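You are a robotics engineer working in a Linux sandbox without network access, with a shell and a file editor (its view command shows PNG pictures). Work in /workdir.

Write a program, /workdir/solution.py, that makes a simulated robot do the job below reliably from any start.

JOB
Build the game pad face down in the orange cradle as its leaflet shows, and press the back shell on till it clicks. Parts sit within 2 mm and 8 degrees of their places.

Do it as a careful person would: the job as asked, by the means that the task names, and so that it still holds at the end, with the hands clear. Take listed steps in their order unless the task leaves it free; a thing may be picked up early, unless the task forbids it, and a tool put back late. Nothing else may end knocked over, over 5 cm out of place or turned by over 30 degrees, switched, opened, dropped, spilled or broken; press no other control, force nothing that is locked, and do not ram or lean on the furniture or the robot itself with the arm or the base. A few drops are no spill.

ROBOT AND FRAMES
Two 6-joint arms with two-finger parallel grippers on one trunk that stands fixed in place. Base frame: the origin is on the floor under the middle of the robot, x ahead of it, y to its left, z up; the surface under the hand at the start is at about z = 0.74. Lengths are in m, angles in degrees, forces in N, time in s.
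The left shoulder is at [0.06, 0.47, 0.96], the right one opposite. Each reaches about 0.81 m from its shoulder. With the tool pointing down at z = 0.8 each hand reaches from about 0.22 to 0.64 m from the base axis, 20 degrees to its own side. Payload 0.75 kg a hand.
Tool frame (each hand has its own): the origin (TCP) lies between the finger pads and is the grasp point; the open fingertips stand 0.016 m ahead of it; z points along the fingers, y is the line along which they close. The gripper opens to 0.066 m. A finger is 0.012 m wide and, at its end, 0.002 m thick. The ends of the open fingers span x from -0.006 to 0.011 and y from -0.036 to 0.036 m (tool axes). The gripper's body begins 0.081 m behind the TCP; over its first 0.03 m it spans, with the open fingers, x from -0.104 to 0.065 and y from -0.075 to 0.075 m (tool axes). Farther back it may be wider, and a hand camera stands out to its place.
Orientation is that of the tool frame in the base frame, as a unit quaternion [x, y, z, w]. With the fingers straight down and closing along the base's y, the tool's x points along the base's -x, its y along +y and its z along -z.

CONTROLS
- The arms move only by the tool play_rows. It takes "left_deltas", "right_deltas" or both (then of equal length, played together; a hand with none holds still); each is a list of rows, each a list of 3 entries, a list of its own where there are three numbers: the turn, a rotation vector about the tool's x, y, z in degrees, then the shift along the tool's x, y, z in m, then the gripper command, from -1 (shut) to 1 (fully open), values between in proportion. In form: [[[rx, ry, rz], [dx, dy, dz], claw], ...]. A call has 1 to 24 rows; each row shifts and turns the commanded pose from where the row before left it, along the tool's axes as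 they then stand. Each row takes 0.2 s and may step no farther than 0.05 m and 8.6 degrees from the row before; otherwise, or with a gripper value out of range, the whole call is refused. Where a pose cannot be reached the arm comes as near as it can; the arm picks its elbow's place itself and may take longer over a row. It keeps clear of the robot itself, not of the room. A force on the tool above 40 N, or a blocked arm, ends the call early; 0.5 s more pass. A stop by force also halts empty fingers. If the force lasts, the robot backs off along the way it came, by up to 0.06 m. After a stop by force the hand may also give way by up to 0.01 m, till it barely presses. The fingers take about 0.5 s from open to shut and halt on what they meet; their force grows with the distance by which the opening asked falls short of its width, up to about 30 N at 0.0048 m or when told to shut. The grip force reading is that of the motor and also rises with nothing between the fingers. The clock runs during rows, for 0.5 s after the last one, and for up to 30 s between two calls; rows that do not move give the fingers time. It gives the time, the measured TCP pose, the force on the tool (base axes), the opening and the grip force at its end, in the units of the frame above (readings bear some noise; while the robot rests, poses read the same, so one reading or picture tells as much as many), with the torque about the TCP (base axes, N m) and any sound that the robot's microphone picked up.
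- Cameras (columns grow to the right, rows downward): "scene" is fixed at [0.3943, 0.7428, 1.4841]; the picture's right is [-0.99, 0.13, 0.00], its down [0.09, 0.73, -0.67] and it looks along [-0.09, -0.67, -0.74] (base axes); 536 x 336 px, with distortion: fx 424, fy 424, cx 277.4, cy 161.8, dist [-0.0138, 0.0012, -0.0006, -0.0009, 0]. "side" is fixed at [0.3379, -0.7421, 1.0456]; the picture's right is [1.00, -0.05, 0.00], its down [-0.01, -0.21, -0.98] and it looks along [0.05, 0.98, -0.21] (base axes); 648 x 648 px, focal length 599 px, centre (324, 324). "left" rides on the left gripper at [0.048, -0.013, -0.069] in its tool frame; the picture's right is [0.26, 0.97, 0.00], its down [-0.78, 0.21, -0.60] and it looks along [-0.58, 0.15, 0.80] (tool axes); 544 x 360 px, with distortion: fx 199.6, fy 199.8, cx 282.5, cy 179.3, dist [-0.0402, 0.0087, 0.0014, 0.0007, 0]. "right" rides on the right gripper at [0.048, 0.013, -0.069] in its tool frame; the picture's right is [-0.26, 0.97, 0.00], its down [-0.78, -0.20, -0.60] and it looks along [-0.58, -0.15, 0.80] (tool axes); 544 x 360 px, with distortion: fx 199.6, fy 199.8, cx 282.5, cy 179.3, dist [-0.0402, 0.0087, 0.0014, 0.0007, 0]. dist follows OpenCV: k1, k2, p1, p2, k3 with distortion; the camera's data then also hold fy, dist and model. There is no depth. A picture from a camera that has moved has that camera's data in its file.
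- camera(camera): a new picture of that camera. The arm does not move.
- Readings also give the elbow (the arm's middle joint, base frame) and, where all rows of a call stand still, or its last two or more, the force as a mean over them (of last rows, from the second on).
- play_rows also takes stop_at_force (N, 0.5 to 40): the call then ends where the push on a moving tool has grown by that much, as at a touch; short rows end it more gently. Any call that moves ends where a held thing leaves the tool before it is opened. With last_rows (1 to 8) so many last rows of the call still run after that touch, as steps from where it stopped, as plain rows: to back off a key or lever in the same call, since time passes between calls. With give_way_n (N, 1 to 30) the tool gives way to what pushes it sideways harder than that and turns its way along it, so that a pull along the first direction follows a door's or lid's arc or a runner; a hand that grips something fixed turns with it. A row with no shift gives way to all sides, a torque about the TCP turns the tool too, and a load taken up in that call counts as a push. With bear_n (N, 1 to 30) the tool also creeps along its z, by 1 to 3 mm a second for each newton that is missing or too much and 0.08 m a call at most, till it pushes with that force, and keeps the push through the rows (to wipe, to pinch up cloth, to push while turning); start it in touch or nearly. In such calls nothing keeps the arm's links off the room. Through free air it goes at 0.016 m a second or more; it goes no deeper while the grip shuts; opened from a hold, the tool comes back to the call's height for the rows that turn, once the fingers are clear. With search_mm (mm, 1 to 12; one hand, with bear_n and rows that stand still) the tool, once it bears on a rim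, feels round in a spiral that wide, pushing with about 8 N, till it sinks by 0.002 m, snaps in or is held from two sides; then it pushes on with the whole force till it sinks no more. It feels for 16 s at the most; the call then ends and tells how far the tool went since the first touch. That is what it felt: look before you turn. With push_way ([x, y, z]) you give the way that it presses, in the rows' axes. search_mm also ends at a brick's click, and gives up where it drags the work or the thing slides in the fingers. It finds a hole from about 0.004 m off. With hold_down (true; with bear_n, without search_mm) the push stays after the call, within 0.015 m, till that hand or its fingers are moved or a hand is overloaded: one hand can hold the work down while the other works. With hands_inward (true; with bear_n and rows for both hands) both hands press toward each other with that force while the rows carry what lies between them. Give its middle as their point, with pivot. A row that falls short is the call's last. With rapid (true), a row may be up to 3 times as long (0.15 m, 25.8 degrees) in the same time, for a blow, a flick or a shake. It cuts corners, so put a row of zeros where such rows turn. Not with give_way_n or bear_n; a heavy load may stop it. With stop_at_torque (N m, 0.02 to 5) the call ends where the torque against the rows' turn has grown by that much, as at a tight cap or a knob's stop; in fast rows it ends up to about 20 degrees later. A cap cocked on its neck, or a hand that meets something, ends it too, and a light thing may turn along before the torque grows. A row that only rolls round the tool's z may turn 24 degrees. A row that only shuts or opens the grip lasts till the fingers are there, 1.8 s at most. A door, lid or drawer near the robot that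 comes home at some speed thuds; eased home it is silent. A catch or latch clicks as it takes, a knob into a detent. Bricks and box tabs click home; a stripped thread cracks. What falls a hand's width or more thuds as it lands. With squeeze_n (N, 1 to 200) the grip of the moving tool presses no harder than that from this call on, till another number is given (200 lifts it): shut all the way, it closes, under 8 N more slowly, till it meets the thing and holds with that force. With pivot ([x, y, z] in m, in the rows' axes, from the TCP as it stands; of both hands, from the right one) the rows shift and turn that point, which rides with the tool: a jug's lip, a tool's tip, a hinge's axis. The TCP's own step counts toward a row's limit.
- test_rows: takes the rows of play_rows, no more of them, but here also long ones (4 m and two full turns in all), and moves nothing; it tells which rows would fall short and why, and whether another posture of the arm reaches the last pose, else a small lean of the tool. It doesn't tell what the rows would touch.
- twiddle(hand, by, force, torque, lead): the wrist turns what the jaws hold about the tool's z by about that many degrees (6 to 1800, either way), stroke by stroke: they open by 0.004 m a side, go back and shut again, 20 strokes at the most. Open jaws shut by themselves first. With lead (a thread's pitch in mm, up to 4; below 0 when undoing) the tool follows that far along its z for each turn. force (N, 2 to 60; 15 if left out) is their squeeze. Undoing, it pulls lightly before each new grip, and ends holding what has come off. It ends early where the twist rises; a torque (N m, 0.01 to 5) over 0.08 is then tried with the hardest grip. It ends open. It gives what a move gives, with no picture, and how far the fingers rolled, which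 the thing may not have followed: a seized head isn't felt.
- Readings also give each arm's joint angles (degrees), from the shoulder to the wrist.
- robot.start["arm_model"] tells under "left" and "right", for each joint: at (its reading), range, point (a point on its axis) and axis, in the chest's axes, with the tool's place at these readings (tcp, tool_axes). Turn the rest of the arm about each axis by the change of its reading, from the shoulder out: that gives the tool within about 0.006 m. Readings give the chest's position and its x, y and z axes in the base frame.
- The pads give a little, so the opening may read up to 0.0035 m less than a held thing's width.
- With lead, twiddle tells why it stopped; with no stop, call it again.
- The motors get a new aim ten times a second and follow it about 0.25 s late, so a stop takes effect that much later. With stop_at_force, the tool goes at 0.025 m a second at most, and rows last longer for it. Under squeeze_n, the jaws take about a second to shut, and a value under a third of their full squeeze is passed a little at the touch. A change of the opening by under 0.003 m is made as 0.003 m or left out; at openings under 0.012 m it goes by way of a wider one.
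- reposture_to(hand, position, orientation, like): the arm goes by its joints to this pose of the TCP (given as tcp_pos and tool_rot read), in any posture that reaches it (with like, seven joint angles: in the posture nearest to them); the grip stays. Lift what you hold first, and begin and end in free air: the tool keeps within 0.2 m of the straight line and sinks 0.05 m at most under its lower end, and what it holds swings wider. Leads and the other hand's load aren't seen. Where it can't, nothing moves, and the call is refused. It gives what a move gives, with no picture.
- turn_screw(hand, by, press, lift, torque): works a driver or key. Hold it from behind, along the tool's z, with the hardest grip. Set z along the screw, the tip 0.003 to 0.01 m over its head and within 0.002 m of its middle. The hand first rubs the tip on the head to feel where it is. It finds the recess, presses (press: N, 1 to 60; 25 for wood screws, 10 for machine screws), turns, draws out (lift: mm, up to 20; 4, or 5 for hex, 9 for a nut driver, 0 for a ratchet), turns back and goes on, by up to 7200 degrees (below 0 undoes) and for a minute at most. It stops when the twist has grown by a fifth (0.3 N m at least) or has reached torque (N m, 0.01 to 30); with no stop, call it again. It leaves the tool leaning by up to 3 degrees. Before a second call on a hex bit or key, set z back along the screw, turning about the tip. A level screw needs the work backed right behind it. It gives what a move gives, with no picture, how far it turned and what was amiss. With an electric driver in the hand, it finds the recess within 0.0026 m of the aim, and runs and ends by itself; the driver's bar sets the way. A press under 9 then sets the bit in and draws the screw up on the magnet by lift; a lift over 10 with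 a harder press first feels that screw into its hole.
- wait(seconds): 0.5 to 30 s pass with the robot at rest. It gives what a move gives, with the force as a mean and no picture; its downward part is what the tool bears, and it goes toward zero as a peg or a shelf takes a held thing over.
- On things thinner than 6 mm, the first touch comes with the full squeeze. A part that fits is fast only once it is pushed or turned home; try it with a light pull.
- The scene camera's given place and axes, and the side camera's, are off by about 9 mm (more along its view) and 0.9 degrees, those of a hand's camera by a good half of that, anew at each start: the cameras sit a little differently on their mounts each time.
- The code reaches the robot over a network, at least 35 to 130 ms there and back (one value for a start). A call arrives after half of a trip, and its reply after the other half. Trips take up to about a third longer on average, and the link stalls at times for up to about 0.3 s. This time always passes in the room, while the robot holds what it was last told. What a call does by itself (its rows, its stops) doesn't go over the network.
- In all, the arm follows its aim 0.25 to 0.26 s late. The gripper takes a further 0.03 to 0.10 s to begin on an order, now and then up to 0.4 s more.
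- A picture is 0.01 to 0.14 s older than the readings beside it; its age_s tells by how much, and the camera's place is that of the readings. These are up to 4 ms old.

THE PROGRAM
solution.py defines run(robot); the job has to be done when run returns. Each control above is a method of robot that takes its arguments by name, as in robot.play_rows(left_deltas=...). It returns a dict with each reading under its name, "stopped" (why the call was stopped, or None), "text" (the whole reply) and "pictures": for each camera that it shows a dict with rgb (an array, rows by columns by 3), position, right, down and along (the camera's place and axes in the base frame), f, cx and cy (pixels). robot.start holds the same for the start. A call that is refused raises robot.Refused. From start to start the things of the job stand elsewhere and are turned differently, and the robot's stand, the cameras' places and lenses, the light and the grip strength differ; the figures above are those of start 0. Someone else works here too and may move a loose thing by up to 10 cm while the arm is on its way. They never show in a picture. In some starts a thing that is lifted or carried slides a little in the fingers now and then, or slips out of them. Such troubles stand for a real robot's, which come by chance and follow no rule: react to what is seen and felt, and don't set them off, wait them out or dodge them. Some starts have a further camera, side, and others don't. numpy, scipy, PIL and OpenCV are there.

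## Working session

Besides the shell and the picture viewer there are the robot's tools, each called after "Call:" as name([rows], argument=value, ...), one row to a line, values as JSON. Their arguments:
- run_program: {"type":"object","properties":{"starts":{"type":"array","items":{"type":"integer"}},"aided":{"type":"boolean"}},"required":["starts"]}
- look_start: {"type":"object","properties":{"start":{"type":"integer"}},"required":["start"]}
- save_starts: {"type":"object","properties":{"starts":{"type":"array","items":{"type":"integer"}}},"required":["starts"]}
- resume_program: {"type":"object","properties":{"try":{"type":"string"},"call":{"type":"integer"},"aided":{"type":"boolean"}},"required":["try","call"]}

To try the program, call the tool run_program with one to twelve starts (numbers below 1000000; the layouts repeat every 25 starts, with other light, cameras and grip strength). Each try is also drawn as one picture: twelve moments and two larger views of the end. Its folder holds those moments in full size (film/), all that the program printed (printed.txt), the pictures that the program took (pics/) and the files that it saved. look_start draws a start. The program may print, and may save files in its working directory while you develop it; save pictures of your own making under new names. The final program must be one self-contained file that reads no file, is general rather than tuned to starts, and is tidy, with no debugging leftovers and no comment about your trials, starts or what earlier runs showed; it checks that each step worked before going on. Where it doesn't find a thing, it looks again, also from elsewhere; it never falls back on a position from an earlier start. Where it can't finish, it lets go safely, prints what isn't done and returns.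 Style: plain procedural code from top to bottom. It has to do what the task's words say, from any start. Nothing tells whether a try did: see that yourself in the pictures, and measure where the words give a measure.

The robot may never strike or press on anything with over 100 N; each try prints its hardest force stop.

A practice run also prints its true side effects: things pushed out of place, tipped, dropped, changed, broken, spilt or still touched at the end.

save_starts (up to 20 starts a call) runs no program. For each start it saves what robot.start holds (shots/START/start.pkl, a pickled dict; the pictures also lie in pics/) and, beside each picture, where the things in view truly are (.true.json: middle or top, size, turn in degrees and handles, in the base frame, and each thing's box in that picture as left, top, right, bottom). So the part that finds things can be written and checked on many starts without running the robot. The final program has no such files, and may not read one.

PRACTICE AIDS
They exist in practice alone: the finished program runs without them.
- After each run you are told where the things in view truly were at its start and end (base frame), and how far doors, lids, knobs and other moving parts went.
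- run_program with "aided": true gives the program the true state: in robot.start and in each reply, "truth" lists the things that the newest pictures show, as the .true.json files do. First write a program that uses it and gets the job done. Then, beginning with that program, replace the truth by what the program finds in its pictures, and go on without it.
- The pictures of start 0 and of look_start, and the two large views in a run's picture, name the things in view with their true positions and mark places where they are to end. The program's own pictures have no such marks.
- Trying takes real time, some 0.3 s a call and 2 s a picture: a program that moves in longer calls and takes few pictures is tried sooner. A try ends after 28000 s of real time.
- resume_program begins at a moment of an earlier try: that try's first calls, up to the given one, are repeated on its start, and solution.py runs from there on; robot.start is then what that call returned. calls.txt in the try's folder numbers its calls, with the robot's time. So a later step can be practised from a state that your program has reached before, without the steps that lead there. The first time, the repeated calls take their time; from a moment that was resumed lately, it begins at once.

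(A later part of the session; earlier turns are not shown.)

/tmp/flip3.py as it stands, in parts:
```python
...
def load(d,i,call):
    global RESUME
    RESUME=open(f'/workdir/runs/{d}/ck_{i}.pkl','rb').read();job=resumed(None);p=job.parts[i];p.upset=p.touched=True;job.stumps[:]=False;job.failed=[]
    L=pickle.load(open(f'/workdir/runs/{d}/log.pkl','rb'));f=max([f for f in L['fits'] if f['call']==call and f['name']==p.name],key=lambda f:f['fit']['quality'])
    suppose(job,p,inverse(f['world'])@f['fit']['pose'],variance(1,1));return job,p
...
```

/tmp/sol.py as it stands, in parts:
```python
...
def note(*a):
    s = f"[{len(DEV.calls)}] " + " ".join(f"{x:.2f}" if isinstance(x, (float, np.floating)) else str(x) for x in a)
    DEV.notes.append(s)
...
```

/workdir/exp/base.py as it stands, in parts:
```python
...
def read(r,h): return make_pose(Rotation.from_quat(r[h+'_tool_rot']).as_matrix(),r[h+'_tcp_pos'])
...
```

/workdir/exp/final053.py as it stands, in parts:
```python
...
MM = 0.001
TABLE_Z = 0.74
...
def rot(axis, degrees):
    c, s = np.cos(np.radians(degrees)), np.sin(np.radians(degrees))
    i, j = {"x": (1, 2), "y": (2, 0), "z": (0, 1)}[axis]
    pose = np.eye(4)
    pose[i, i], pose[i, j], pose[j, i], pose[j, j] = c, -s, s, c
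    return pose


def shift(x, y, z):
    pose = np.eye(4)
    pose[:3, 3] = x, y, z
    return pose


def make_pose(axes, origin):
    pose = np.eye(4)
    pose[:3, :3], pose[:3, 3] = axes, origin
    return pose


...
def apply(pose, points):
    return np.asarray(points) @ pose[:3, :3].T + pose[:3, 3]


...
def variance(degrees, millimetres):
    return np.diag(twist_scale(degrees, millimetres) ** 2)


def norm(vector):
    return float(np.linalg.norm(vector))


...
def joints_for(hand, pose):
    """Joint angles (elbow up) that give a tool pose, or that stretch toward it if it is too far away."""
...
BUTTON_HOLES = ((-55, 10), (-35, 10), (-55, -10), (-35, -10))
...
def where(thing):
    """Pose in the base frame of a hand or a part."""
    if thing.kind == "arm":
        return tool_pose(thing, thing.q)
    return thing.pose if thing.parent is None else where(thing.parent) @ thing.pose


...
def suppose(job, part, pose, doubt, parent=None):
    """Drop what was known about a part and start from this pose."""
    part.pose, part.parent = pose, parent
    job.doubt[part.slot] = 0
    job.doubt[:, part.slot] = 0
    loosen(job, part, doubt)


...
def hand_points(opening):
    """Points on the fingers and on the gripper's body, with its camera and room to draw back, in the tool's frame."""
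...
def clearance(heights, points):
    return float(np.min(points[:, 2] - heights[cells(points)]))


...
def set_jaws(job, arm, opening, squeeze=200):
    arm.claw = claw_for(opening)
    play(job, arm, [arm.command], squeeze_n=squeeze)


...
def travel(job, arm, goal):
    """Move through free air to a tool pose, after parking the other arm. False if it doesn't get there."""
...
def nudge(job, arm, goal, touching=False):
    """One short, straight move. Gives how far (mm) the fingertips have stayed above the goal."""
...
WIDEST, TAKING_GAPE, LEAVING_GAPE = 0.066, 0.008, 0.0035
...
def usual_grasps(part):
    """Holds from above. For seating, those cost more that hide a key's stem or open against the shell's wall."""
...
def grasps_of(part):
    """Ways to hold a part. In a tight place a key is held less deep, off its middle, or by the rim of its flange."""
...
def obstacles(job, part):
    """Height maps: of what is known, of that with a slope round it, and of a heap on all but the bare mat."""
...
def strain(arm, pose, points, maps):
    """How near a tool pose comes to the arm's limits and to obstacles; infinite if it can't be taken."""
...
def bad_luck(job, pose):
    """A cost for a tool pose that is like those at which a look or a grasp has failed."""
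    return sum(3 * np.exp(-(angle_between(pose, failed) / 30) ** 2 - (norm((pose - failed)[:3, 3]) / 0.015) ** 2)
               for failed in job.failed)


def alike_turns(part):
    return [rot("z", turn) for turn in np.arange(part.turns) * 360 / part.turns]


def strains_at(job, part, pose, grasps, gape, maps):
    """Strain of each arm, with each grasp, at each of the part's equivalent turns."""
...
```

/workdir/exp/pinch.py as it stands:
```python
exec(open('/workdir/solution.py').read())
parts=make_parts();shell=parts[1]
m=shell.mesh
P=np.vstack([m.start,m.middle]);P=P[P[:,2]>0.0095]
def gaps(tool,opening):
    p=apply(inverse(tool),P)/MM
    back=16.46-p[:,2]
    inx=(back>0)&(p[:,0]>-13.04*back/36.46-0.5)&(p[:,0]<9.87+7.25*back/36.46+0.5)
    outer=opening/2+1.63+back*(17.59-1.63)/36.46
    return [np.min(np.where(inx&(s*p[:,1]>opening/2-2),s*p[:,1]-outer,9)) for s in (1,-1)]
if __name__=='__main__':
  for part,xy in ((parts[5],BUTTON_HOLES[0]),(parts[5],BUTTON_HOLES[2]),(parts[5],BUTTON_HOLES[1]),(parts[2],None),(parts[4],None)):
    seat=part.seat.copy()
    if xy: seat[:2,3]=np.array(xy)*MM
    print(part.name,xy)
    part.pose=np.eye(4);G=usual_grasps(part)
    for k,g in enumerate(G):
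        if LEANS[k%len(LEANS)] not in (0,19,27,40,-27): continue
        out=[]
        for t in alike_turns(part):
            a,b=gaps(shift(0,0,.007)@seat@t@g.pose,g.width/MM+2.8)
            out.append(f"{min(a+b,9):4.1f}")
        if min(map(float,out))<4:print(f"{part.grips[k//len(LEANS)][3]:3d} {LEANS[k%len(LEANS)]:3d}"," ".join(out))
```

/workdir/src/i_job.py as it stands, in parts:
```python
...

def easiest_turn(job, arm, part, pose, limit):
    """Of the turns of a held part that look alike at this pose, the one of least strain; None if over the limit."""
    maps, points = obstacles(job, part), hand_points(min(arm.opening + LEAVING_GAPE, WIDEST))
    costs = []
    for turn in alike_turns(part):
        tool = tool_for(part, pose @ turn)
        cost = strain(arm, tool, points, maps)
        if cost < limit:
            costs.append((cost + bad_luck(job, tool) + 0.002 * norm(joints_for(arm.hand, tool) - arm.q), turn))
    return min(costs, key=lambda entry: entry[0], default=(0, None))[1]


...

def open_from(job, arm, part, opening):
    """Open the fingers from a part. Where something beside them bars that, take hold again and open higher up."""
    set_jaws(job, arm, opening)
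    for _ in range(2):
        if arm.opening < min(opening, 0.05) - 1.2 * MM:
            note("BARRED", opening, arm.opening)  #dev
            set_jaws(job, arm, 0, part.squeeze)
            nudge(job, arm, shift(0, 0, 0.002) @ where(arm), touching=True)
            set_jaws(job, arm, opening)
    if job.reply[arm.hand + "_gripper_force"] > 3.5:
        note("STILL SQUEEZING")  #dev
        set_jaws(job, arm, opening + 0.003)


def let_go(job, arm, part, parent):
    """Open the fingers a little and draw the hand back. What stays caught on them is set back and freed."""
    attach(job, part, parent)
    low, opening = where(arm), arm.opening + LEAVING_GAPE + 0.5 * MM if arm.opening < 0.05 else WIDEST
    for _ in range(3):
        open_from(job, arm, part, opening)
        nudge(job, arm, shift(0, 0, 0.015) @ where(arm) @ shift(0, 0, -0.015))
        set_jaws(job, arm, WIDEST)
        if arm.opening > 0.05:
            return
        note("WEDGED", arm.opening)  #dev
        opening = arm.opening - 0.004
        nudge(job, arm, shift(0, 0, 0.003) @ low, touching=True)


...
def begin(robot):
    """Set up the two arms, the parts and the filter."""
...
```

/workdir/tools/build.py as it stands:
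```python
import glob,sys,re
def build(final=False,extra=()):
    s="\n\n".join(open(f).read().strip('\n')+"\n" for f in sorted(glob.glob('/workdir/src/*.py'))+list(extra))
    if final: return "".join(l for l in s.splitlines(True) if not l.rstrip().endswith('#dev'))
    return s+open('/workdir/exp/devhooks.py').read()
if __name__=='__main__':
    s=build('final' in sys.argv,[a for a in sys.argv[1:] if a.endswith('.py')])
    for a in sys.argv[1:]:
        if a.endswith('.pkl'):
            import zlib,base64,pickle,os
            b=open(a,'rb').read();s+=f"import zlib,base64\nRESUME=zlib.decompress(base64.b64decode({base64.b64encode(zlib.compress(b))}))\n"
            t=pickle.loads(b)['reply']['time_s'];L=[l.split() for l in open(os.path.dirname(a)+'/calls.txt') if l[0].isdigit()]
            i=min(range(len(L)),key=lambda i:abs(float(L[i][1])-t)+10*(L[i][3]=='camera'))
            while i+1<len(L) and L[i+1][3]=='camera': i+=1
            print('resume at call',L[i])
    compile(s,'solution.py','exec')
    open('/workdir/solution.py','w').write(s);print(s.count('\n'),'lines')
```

```bash
cd /workdir && export OMP_NUM_THREADS=1 OPENBLAS_NUM_THREADS=1 && cat > exp/pinch5.py <<'E'
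import pickle
src=open('/workdir/exp/pinch.py').read().split("if __name__")[0];exec(src)
job=begin(SimpleNamespace(start=pickle.load(open('shots/0/start.pkl','rb'))))
job.bare[:]=True
for x0,y0 in product((.463,.513),(-.165,-.115,-.065,-.015,.035,.085)):
    suppose(job,job.cradle,shift(x0,y0,TABLE_Z)@rot('z',-90),variance(1,1))
    suppose(job,job.shell,job.shell.seat,variance(1,1),job.cradle)
    line=[]
    for part,xy in ((job.parts[5],BUTTON_HOLES[0]),(job.parts[5],BUTTON_HOLES[2]),(job.parts[4],None),(job.parts[2],None)):
        if xy: part.seat[:2,3]=np.array(xy)*MM
        suppose(job,part,shift(.3,0,TABLE_Z),variance(1,1))
        G=grasps_of(part);seat=where(job.shell)@shift(0,0,part.let_go*MM)@part.seat;maps=obstacles(job,part)
        S=strains_at(job,part,seat,G,LEAVING_GAPE,maps)+np.array([g.seating_cost for g in G])[:,None]
        room=np.array([[max(clearance(maps[1],apply(seat@t@g.pose,p[s*p[:,1]>0])) for s in (1,-1))*1e3 for t in alike_turns(part)] for g in G for p in [hand_points(g.width+.0023)]])
        S2=S+1.5*np.maximum(0,2.5-room);n=a=b=0
        for h in (0,1):
            for k in range(len(G)):
                if S[h,k].min()<min(S.min()+2.5,7):
                    n+=1;a+=room[k,S[h,k].argmin()]<1.5;b+=room[k,S2[h,k].argmin()]<1.5
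        line.append(f"{part.name[:3]} {n}:{a}>{b}")
        suppose(job,part,None,0)
    print(x0,y0,line)
E
python exp/pinch5.py
```

```text
0.463 -0.165 ['ora 7:0>0', 'ora 7:0>0', 'dir 24:1>0', 'fir 14:0>0']
0.463 -0.115 ['ora 9:0>0', 'ora 9:1>0', 'dir 23:1>0', 'fir 14:0>0']
0.463 -0.065 ['ora 14:1>0', 'ora 16:1>0', 'dir 24:2>0', 'fir 15:0>0']
0.463 -0.015 ['ora 8:1>0', 'ora 11:0>0', 'dir 26:2>0', 'fir 30:0>0']
0.463 0.035 ['ora 7:0>0', 'ora 7:0>0', 'dir 30:3>2', 'fir 16:0>0']
0.463 0.085 ['ora 7:1>0', 'ora 7:0>0', 'dir 23:2>1', 'fir 14:0>0']
0.513 -0.165 ['ora 7:0>0', 'ora 7:0>0', 'dir 23:1>0', 'fir 14:0>0']
0.513 -0.115 ['ora 8:2>0', 'ora 8:0>0', 'dir 24:1>0', 'fir 14:0>0']
0.513 -0.065 ['ora 10:3>1', 'ora 12:2>0', 'dir 24:2>0', 'fir 16:0>0']
0.513 -0.015 ['ora 6:0>0', 'ora 12:0>0', 'dir 19:2>2', 'fir 18:0>0']
0.513 0.035 ['ora 7:0>0', 'ora 7:0>0', 'dir 24:3>3', 'fir 15:0>0']
0.513 0.085 ['ora 7:0>0', 'ora 7:0>0', 'dir 12:0>0', 'fir 14:0>0']
```

```bash
cd /workdir && python - <<'E'
s=open('src/i_job.py').read()
a=s.index('def open_from(');b=s.index('def let_go(')
s=s[:a]+s[b:]
s=s.replace('''        open_from(job, arm, part, opening)
''','''        set_jaws(job, arm, opening)
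        if job.reply[arm.hand + "_gripper_force"] > 3.5:
            note("STILL SQUEEZING")  #dev
            set_jaws(job, arm, opening + 0.003)
''')
s=s.replace('''def easiest_turn(''','''def pinch_cost(pose, points, heights):
    """A cost for a tool pose with things close beside both fingers, between which they may jam as they open."""
    room = max(clearance(heights, apply(pose, points[side * points[:, 1] > 0])) for side in (1, -1))
    return 1.5 * max(0, 2.5 - room / MM)


def easiest_turn(''')
s=s.replace('''            costs.append((cost + bad_luck(job, tool) + 0.002 * norm(joints_for(arm.hand, tool) - arm.q), turn))
''','''            cost += bad_luck(job, tool) + (part.kind == "key") * pinch_cost(tool, points, maps[1])
            costs.append((cost + 0.002 * norm(joints_for(arm.hand, tool) - arm.q), turn))
''')
open('src/i_job.py','w').write(s)
E
python tools/build.py final && diff solution.py exp/final053.py; cp solution.py exp/final055.py; cat exp/drops2.py; cat tools/sum.py | cut -c1-200
```

```text
2127 lines
1785,1790d1784
< def pinch_cost(pose, points, heights):
<     """A cost for a tool pose with things close beside both fingers, between which they may jam as they open."""
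<     room = max(clearance(heights, apply(pose, points[side * points[:, 1] > 0])) for side in (1, -1))
<     return 1.5 * max(0, 2.5 - room / MM)
< 
< 
1799,1800c1793
<             cost += bad_luck(job, tool) + (part.kind == "key") * pinch_cost(tool, points, maps[1])
<             costs.append((cost + 0.002 * norm(joints_for(arm.hand, tool) - arm.q), turn))
---
>             costs.append((cost + bad_luck(job, tool) + 0.002 * norm(joints_for(arm.hand, tool) - arm.q), turn))
_play, _travel = play, travel
_D = SimpleNamespace(dropped=set(), inside=False, rng=None)
def travel(job, arm, goal):
    _D.inside = True
    try: return _travel(job, arm, goal)
    finally: _D.inside = False
def play(job, arm, poses, **options):
    load = load_of(job, arm)
    if _D.rng is None: _D.rng = np.random.default_rng(int(job.robot.start["pictures"]["left"]["rgb"].sum()))
    if _D.inside and load and len(poses) > 5 and load.name not in _D.dropped:
        _D.dropped.add(load.name)
        if _D.rng.random() < (0.85 if load.kind != "shell" else 0.5):
            k = int(max(_D.rng.integers(2, len(poses) - 2, 2)))
            rows = []
            for i, pose in enumerate(poses[:k + 2]):
                rows.append(row_between(arm.command, pose, arm.claw if i < k else claw_for(arm.opening + 0.008)))
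                n = np.linalg.norm(rows[-1][0]); rows[-1][0] = (np.array(rows[-1][0]) * min(1, 8.5 / (n + 1e-9))).tolist()
                arm.command = arm.command @ from_twist(np.r_[np.radians(rows[-1][0]), rows[-1][1]])
            for first in range(0, len(rows), 24):
                take_readings(job, job.robot.play_rows(**{arm.hand + "_deltas": rows[first:first + 24]}))
            note("FORCED DROP", load.name, where(load)[:3, 3] * 1e3)
            arm.in_step = False
            if job.reply["stopped"]: arm.command = forward(arm.hand, arm.q + friction(arm, arm.q)[0])
            _play(job, arm, [arm.command])
            raise Dropped
    return _play(job, arm, poses, **options)
def assemble(job):
    for part in job.parts:
        part.done = part.done or part.kind == "key"
    while still_to_do(job):
        part = still_to_do(job)[0]
        if not part.tries: checkpoint(job, part)
        part.tries += 1
        if part.tries > 9 or not find(job, part):
            note("GAVE UP", part.name); print("gave up", part.name)
            return
        advance(job, part)
import sys,glob,re
for d in sorted(glob.glob(f'/workdir/runs/{sys.argv[1]}*'),key=lambda d:int(d.split('start')[1])):
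    try: T=open(d+'/notes.txt').read()
    except: print(d,'no notes');continue
    o=[]
    for s in re.split(r'(?=^\[\d+\] =====)',T,flags=re.M):
        L=s.strip().split('\n');m=re.match(r'\[(\d+)\] ===== (.*) t',L[0]);name=''.join(w[:3] for w in m[2].split()[::2]) if m else 'survey'
        ev=''
        for l in L:
            n=re.match(r'\[(\d+)\]',l);n=n[1] if n else ''
            for k,c in (('] closed','c'),('] put down','D'),('at gate','g'),('  rub','r'),('SLIPPED','s'),('LOST',f'<LOST{n}>'),('STOP None',f'<reach{n}>'),('FAILED PICK',f'<nopick{n}>'),('MOVED',f'<m
                if k in l: ev+=c
            if 'STOP' in l and 'STOP None' not in l: ev+=f'<force{n}>'
            if 'RESULT' in l and ' True' not in l: ev+=f'<no{n}>'
            if 'heard' in l: ev+='('+l.split('heard:')[1].strip()[:12]+')'
        if ev!='cg' and ev: o.append(f"{name}@{m[1] if m else 0}:{ev}")
    r=re.search(r"RINGS \((.*?)\)",T)
    print(d.split('/')[-1],''.join(w[1] for w in r[1].split()) if r else '',' '.join(o),'|',L[-1])
```

```bash
cd /workdir && cat > exp/dragged.py <<'E'
_let_go = let_go
_D = SimpleNamespace(when=None, rng=None)
def let_go(job, arm, part, parent):
    _let_go(job, arm, part, parent)
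    if _D.rng is None:
        _D.rng = np.random.default_rng(int(job.robot.start["pictures"]["left"]["rgb"].sum()))
        _D.when = _D.rng.choice(["direction key", "orange button", "orange button", "purple button", "direction contact pad", "second menu key"])
    if part.name == _D.when and parent is job.shell:
        _D.when, back = None, where(arm)
        maps, points = obstacles(job, job.shell), hand_points(WIDEST)
        goal = min((where(job.shell) @ g.pose for g in usual_grasps(job.shell)), key=lambda p: strain(arm, p, points, maps))
        travel(job, arm, goal @ shift(0, 0, -0.03)); nudge(job, arm, goal @ shift(0, 0, -0.02)); nudge(job, arm, goal)
        set_jaws(job, arm, 0, 25)
        nudge(job, arm, shift(0, 0, 0.012) @ goal)
        d, a = _D.rng.uniform(-0.011, 0.011, 2), _D.rng.uniform(-16, 16)
        nudge(job, arm, shift(*d, 0.013) @ make_pose((rot("z", a) @ goal)[:3, :3], goal[:3, 3]))
        set_jaws(job, arm, WIDEST)
        nudge(job, arm, shift(0, 0, 0.03) @ where(arm))
        travel(job, arm, shift(0, 0, 0.01) @ back)
        note("FORCED DRAG", part.name, d * 1e3, a); print("dragged after", part.name, d * 1e3, a)
E
python tools/build.py exp/dragged.py
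```

```text
2248 lines
```

Call:
run_program(starts=[724,701,703,706,712,715], aided=true)

```text
start 724: the program ran to its end; ended at 648 s after 481 calls; force stops 0; side effects: none; picture: runs/056_start724/film.png
truly, at the start (base frame, m): front shell middle [0.426, 0.033, 0.752], turned -96.0 degrees; direction key middle [0.54, 0.101, 0.747], turned 2.0 degrees; pad button middle [0.6, -0.168, 0.747], turned 75.0 degrees; pad button middle [0.542, -0.192, 0.747], turned -171.0 degrees; pad button middle [0.598, -0.029, 0.747], turned -54.0 degrees; pad button middle [0.614, 0.02, 0.747], turned -74.0 degrees; menu key middle [0.552, 0.22, 0.747], turned 107.0 degrees; menu key middle [0.465, 0.142, 0.747], turned 171.0 degrees; direction contact pad middle [0.318, 0.082, 0.748], turned -101.0 degrees; button contact pad middle [0.334, 0.018, 0.75], turned -103.0 degrees; menu contact pad middle [0.32, -0.054, 0.75], turned -100.0 degrees; pad circuit board middle [0.328, -0.2, 0.753], turned -79.0 degrees; back shell middle [0.414, -0.177, 0.748], turned -90.0 degrees; clock oscillator middle [0.465, -0.375, 0.751], turned -90.0 degrees; pink cloth middle [0.516, 0.383, 0.759], its own corners [[0.488, 0.344, 0.741], [0.443, 0.415, 0.76], [0.446, 0.357, 0.757], [0.647, 0.319, 0.757]], 23% lying open; program chip middle [0.52, -0.375, 0.749], turned -90.0 degrees
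truly, at the end (base frame, m): front shell middle [0.513, -0.065, 0.763], turned -90.0 degrees; direction key middle [0.512, -0.111, 0.755], turned 0.0 degrees; pad button middle [0.522, -0.01, 0.755], turned 47.0 degrees; pad button middle [0.522, -0.03, 0.755], turned 171.0 degrees; pad button middle [0.502, -0.01, 0.755], turned -171.0 degrees; pad button middle [0.502, -0.03, 0.755], turned 51.0 degrees; menu key middle [0.501, -0.075, 0.755], turned -90.0 degrees; menu key middle [0.501, -0.056, 0.755], turned 90.0 degrees; direction contact pad middle [0.512, -0.111, 0.765], turned -90.0 degrees; button contact pad middle [0.512, -0.021, 0.765], turned -90.0 degrees; menu contact pad middle [0.507, -0.066, 0.765], turned -90.0 degrees; pad circuit board middle [0.512, -0.066, 0.772], turned -90.0 degrees; back shell middle [0.513, -0.065, 0.774], turned -90.0 degrees; memory module middle [0.41, -0.535, 0.757], turned -90.0 degrees; contact cleaner can middle [0.333, 0.615, 0.792], turned -90.0 degrees; clock oscillator middle [0.465, -0.375, 0.751], turned -90.0 degrees
dragged after purple button [8.73 7.85] -15.048249289306202
The purple button is not seen lying in its seat.
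The front shell is not seen lying in its seat.
The game pad is built and its back shell has clicked home.

start 701: the program ran to its end; ended at 582 s after 432 calls; force stops 0; side effects: none; picture: runs/056_start701/film.png
truly, at the start (base frame, m): front shell middle [0.358, 0.082, 0.752], turned -96.0 degrees; direction key middle [0.479, 0.237, 0.747], turned -80.0 degrees; pad button middle [0.227, -0.079, 0.747], turned 67.0 degrees; pad button middle [0.455, 0.12, 0.747], turned -156.0 degrees; pad button middle [0.354, -0.24, 0.747], turned 46.0 degrees; pad button middle [0.513, -0.125, 0.747], turned -52.0 degrees; menu key middle [0.323, 0.219, 0.747], turned 103.0 degrees; menu key middle [0.557, 0.007, 0.747], turned 53.0 degrees; direction contact pad middle [0.263, 0.099, 0.75], turned -70.0 degrees; button contact pad middle [0.279, 0.027, 0.75], turned -87.0 degrees; menu contact pad middle [0.247, -0.031, 0.742], turned -111.0 degrees; pad circuit board middle [0.265, -0.186, 0.753], turned -73.0 degrees; back shell middle [0.358, -0.111, 0.748], turned 88.0 degrees; pink cloth middle [0.466, 0.383, 0.759], its own corners [[0.438, 0.345, 0.741], [0.393, 0.415, 0.76], [0.396, 0.358, 0.757], [0.597, 0.32, 0.757]], 23% lying open; clock oscillator middle [0.415, -0.375, 0.751], turned -90.0 degrees; program chip middle [0.47, -0.375, 0.749], turned -90.0 degrees
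truly, at the end (base frame, m): front shell middle [0.463, -0.065, 0.763], turned -90.0 degrees; direction key middle [0.462, -0.11, 0.755], turned -90.0 degrees; pad button middle [0.473, -0.01, 0.755], turned -4.0 degrees; pad button middle [0.473, -0.031, 0.755], turned -100.0 degrees; pad button middle [0.453, -0.011, 0.755], turned -35.0 degrees; pad button middle [0.452, -0.03, 0.755], turned -41.0 degrees; menu key middle [0.451, -0.074, 0.755], turned 90.0 degrees; menu key middle [0.451, -0.056, 0.755], turned 90.0 degrees; direction contact pad middle [0.462, -0.11, 0.765], turned 90.0 degrees; button contact pad middle [0.463, -0.021, 0.765], turned -90.0 degrees; menu contact pad middle [0.457, -0.065, 0.765], turned -90.0 degrees; pad circuit board middle [0.463, -0.065, 0.772], turned -90.0 degrees; back shell middle [0.463, -0.065, 0.774], turned 90.0 degrees; relay middle [0.415, -0.44, 0.758], turned -90.0 degrees; memory module middle [0.36, -0.535, 0.757], turned -90.0 degrees; clock oscillator middle [0.415, -0.375, 0.751], turned -90.0 degrees
dragged after orange button [10.2  10.18] -8.274676859118511
The orange button is not seen lying in its seat.
The front shell is not seen lying in its seat.
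The game pad is built and its back shell has clicked home.

start 703: the program ran to its end; ended at 674 s after 486 calls; force stops 0; side effects: none; picture: runs/056_start703/film.png
truly, at the start (base frame, m): front shell middle [0.437, 0.163, 0.752], turned -103.0 degrees; direction key middle [0.592, -0.025, 0.747], turned 121.0 degrees; pad button middle [0.28, 0.04, 0.747], turned 29.0 degrees; pad button middle [0.445, -0.175, 0.747], turned -163.0 degrees; pad button middle [0.612, 0.033, 0.747], turned 21.0 degrees; pad button middle [0.59, 0.114, 0.747], turned -19.0 degrees; menu key middle [0.563, -0.112, 0.747], turned 34.0 degrees; menu key middle [0.536, 0.183, 0.747], turned -168.0 degrees; direction contact pad middle [0.301, 0.25, 0.742], turned -77.0 degrees; button contact pad middle [0.335, 0.178, 0.748], turned -105.0 degrees; menu contact pad middle [0.336, 0.071, 0.748], turned -96.0 degrees; pad circuit board middle [0.311, -0.062, 0.753], turned -88.0 degrees; back shell middle [0.401, -0.061, 0.748], turned -84.0 degrees; clock oscillator middle [0.465, -0.275, 0.751], turned -90.0 degrees; relay middle [0.465, -0.34, 0.758], turned -90.0 degrees; program chip middle [0.52, -0.275, 0.749], turned -90.0 degrees
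truly, at the end (base frame, m): front shell middle [0.513, 0.035, 0.763], turned -90.0 degrees; direction key middle [0.513, -0.01, 0.755], turned 90.0 degrees; pad button middle [0.522, 0.09, 0.755], turned 6.0 degrees; pad button middle [0.522, 0.07, 0.755], turned -45.0 degrees; pad button middle [0.502, 0.091, 0.755], turned 58.0 degrees; pad button middle [0.503, 0.07, 0.755], turned -27.0 degrees; menu key middle [0.501, 0.045, 0.755], turned -90.0 degrees; menu key middle [0.501, 0.026, 0.755], turned 90.0 degrees; direction contact pad middle [0.512, -0.01, 0.765], turned 90.0 degrees; button contact pad middle [0.513, 0.08, 0.765], turned -90.0 degrees; menu contact pad middle [0.507, 0.035, 0.765], turned -90.0 degrees; pad circuit board middle [0.512, 0.035, 0.772], turned -90.0 degrees; back shell middle [0.513, 0.035, 0.774], turned -90.0 degrees; memory module middle [0.41, -0.435, 0.757], turned -90.0 degrees; memory module middle [0.465, -0.435, 0.757], turned -90.0 degrees; relay middle [0.465, -0.34, 0.758], turned -90.0 degrees
dragged after direction key [-5.96 -5.08] -13.268447991352893
The direction key is not seen lying in its seat.
The front shell is not seen lying in its seat.
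The game pad is built and its back shell has clicked home.

start 706: the program ran to its end; ended at 685 s after 491 calls; force stops 0; side effects: none; picture: runs/056_start706/film.png
truly, at the start (base frame, m): front shell middle [0.535, 0.232, 0.752], turned 21.0 degrees; direction key middle [0.468, 0.078, 0.747], turned -91.0 degrees; pad button middle [0.383, -0.275, 0.747], turned 61.0 degrees; pad button middle [0.54, -0.142, 0.747], turned 48.0 degrees; pad button middle [0.578, -0.097, 0.747], turned 46.0 degrees; pad button middle [0.225, -0.093, 0.747], turned 88.0 degrees; menu key middle [0.224, 0.028, 0.747], turned -74.0 degrees; menu key middle [0.537, -0.003, 0.747], turned -136.0 degrees; direction contact pad middle [0.369, 0.004, 0.742], turned -74.0 degrees; button contact pad middle [0.297, 0.027, 0.748], turned -95.0 degrees; menu contact pad middle [0.254, -0.037, 0.747], turned -100.0 degrees; pad circuit board middle [0.274, -0.167, 0.753], turned -89.0 degrees; back shell middle [0.362, -0.127, 0.748], turned -76.0 degrees; pink cloth middle [0.466, 0.383, 0.759], its own corners [[0.438, 0.344, 0.741], [0.393, 0.415, 0.76], [0.396, 0.357, 0.757], [0.597, 0.319, 0.757]], 23% lying open; clock oscillator middle [0.415, -0.375, 0.751], turned -90.0 degrees; program chip middle [0.47, -0.375, 0.749], turned -90.0 degrees
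truly, at the end (base frame, m): front shell middle [0.463, -0.065, 0.763], turned -90.0 degrees; direction key middle [0.463, -0.11, 0.755], turned -90.0 degrees; pad button middle [0.472, -0.01, 0.755], turned -30.0 degrees; pad button middle [0.472, -0.03, 0.755], turned 83.0 degrees; pad button middle [0.453, -0.01, 0.755], turned 63.0 degrees; pad button middle [0.453, -0.03, 0.755], turned -79.0 degrees; menu key middle [0.452, -0.075, 0.755], turned 90.0 degrees; menu key middle [0.452, -0.056, 0.755], turned -90.0 degrees; direction contact pad middle [0.463, -0.11, 0.765], turned -90.0 degrees; button contact pad middle [0.463, -0.02, 0.765], turned -90.0 degrees; menu contact pad middle [0.458, -0.065, 0.765], turned -90.0 degrees; pad circuit board middle [0.463, -0.065, 0.772], turned -90.0 degrees; back shell middle [0.463, -0.065, 0.774], turned 90.0 degrees; relay middle [0.415, -0.44, 0.758], turned -90.0 degrees; memory module middle [0.36, -0.535, 0.757], turned -90.0 degrees; clock oscillator middle [0.415, -0.375, 0.751], turned -90.0 degrees
dragged after orange button [-9.39  4.89] -15.550275596741201
The orange button is not seen lying in its seat.
The front shell is not seen lying in its seat.
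The orange button is not seen lying in its seat.
The game pad is built and its back shell has clicked home.

start 712: the program ran to its end; ended at 679 s after 479 calls; force stops 0; side effects: none; picture: runs/056_start712/film.png
truly, at the start (base frame, m): front shell middle [0.461, 0.302, 0.752], turned 92.0 degrees; direction key middle [0.541, -0.029, 0.747], turned -41.0 degrees; pad button middle [0.506, -0.112, 0.747], turned 167.0 degrees; pad button middle [0.354, 0.097, 0.747], turned 46.0 degrees; pad button middle [0.377, 0.048, 0.747], turned 2.0 degrees; pad button middle [0.274, -0.178, 0.747], turned 129.0 degrees; menu key middle [0.533, 0.127, 0.747], turned -149.0 degrees; menu key middle [0.441, -0.159, 0.747], turned -54.0 degrees; direction contact pad middle [0.383, 0.254, 0.742], turned -92.0 degrees; button contact pad middle [0.365, 0.176, 0.742], turned -54.0 degrees; menu contact pad middle [0.231, 0.035, 0.742], turned -91.0 degrees; pad circuit board middle [0.298, -0.056, 0.751], turned -92.0 degrees; back shell middle [0.37, -0.068, 0.748], turned -88.0 degrees; pink cloth middle [0.466, 0.483, 0.759], its own corners [[0.438, 0.445, 0.741], [0.393, 0.515, 0.76], [0.396, 0.458, 0.757], [0.597, 0.42, 0.757]], 23% lying open; clock oscillator middle [0.415, -0.275, 0.751], turned -90.0 degrees; program chip middle [0.47, -0.275, 0.749], turned -90.0 degrees
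truly, at the end (base frame, m): front shell middle [0.463, 0.036, 0.763], turned -90.0 degrees; direction key middle [0.463, -0.01, 0.755], turned -90.0 degrees; pad button middle [0.472, 0.091, 0.755], turned 88.0 degrees; pad button middle [0.473, 0.07, 0.755], turned 52.0 degrees; pad button middle [0.453, 0.091, 0.755], turned 17.0 degrees; pad button middle [0.453, 0.071, 0.755], turned 7.0 degrees; menu key middle [0.451, 0.026, 0.755], turned -90.0 degrees; menu key middle [0.452, 0.045, 0.755], turned 90.0 degrees; direction contact pad middle [0.463, -0.009, 0.765], turned 90.0 degrees; button contact pad middle [0.462, 0.08, 0.765], turned 90.0 degrees; menu contact pad middle [0.458, 0.036, 0.765], turned -90.0 degrees; pad circuit board middle [0.463, 0.035, 0.772], turned -90.0 degrees; back shell middle [0.463, 0.036, 0.774], turned -90.0 degrees; memory module middle [0.36, -0.435, 0.757], turned -90.0 degrees; memory module middle [0.415, -0.435, 0.757], turned -90.0 degrees; relay middle [0.415, -0.34, 0.758], turned -90.0 degrees
dragged after orange button [-6.4  10.97] 14.968367651437184
The orange button is not seen lying in its seat.
The front shell is not seen lying in its seat.
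The game pad is built and its back shell has clicked home.

start 715: the program ran to its end; ended at 874 s after 569 calls; force stops 0; side effects: none; picture: runs/056_start715/film.png
truly, at the start (base frame, m): front shell middle [0.391, 0.276, 0.752], turned 160.0 degrees; direction key middle [0.638, 0.055, 0.747], turned 26.0 degrees; pad button middle [0.662, -0.095, 0.747], turned -105.0 degrees; pad button middle [0.625, -0.123, 0.747], turned -149.0 degrees; pad button middle [0.657, -0.18, 0.747], turned 29.0 degrees; pad button middle [0.436, -0.212, 0.747], turned -136.0 degrees; menu key middle [0.491, 0.149, 0.747], turned -105.0 degrees; menu key middle [0.468, 0.187, 0.747], turned -153.0 degrees; direction contact pad middle [0.425, 0.133, 0.742], turned -67.0 degrees; button contact pad middle [0.411, 0.059, 0.742], turned -69.0 degrees; menu contact pad middle [0.321, 0.01, 0.75], turned -126.0 degrees; pad circuit board middle [0.313, -0.117, 0.753], turned -86.0 degrees; back shell middle [0.405, -0.069, 0.748], turned -94.0 degrees; pink cloth middle [0.516, 0.433, 0.759], its own corners [[0.488, 0.394, 0.741], [0.443, 0.465, 0.76], [0.446, 0.407, 0.757], [0.647, 0.369, 0.757]], 23% lying open; clock oscillator middle [0.465, -0.325, 0.751], turned -90.0 degrees; contact cleaner can middle [0.333, 0.665, 0.792], turned -90.0 degrees
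truly, at the end (base frame, m): front shell middle [0.513, -0.015, 0.763], turned -90.0 degrees; direction key middle [0.512, -0.06, 0.755], turned 0.0 degrees; pad button middle [0.523, 0.039, 0.755], turned -140.0 degrees; pad button middle [0.522, 0.02, 0.755], turned -126.0 degrees; pad button middle [0.502, 0.04, 0.755], turned 62.0 degrees; pad button middle [0.502, 0.02, 0.755], turned 2.0 degrees; menu key middle [0.501, -0.006, 0.755], turned -90.0 degrees; menu key middle [0.501, -0.025, 0.755], turned 90.0 degrees; direction contact pad middle [0.512, -0.06, 0.765], turned -90.0 degrees; button contact pad middle [0.512, 0.03, 0.765], turned -90.0 degrees; menu contact pad middle [0.507, -0.015, 0.765], turned -90.0 degrees; pad circuit board middle [0.512, -0.015, 0.772], turned -90.0 degrees; back shell middle [0.513, -0.015, 0.774], turned -90.0 degrees; memory module middle [0.41, -0.485, 0.757], turned -90.0 degrees; relay middle [0.465, -0.39, 0.758], turned -90.0 degrees; clock oscillator middle [0.465, -0.325, 0.751], turned -90.0 degrees
dragged after direction key [5.61 8.07] 6.944762631543963
The direction key is not seen lying in its seat.
The front shell is not seen lying in its seat.
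The orange button is not seen lying in its seat.
The game pad is built and its back shell has clicked home.
```

```bash
cd /workdir && python tools/build.py final && cmp solution.py exp/final055.py; python tools/sum.py 056 | cut -c1-250
```

```text
2127 lines
056_start701 otwp seckey@64:cDcg dir@107:cDcg ora@151:cgrrr<no189><no195>cg bac@401:cg<no421>p(snap)p | [432] real 694.33 cpu 58.60
056_start703 otwp firkey@39:cDcsgrrr dir@114:csg<no153><no159>cg tea@215:cDcg whi@259:cgr pur@288:csgr menpad@318:cDcg dirpad@367:cgrrr butpad@402:cgr cir@430:cgrr bac@456:cgpp(snap)p | [486] real 803.80 cpu 63.71
056_start706 otwp firkey@42:cgr seckey@68:cgrrrr dir@100:cDcg ora@149:cg<no185><no191>cg<no225>cg tea@257:cgr whi@285:cgr menpad@339:cDcgrrrr bac@461:cgpp(snap)p | [491] real 825.78 cpu 78.81
056_start712 otwp seckey@68:<moved71>cgrrrr dir@107:cgr ora@134:cDcg<no191><no197>cgr tea@231:cgrrr menpad@315:cDcg bac@449:cgpp(snap)p | [479] real 783.76 cpu 60.53
056_start715 otwp firkey@40:cgrrrrrg seckey@80:cDcg dir@124:cg<no165><no171>cg ora@200:cDcg<no252> whi@281:cgrr pur@307:cg<no337><nopick355>cgr menpad@388:cgrr dirpad@418:cDcDcg butpad@486:cgr bac@538:cg<no558>p(snap)p | [569] real 928.64 cpu 77.97
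056_start724 otwp firkey@42:cDcsgrr seckey@91:cDcg dir@136:cDcg pur@254:cDcg<no312><no318>cg butpad@393:cgrrrr bac@446:cgrrr<no470>p(snap)p | [481] real 791.26 cpu 63.47
```

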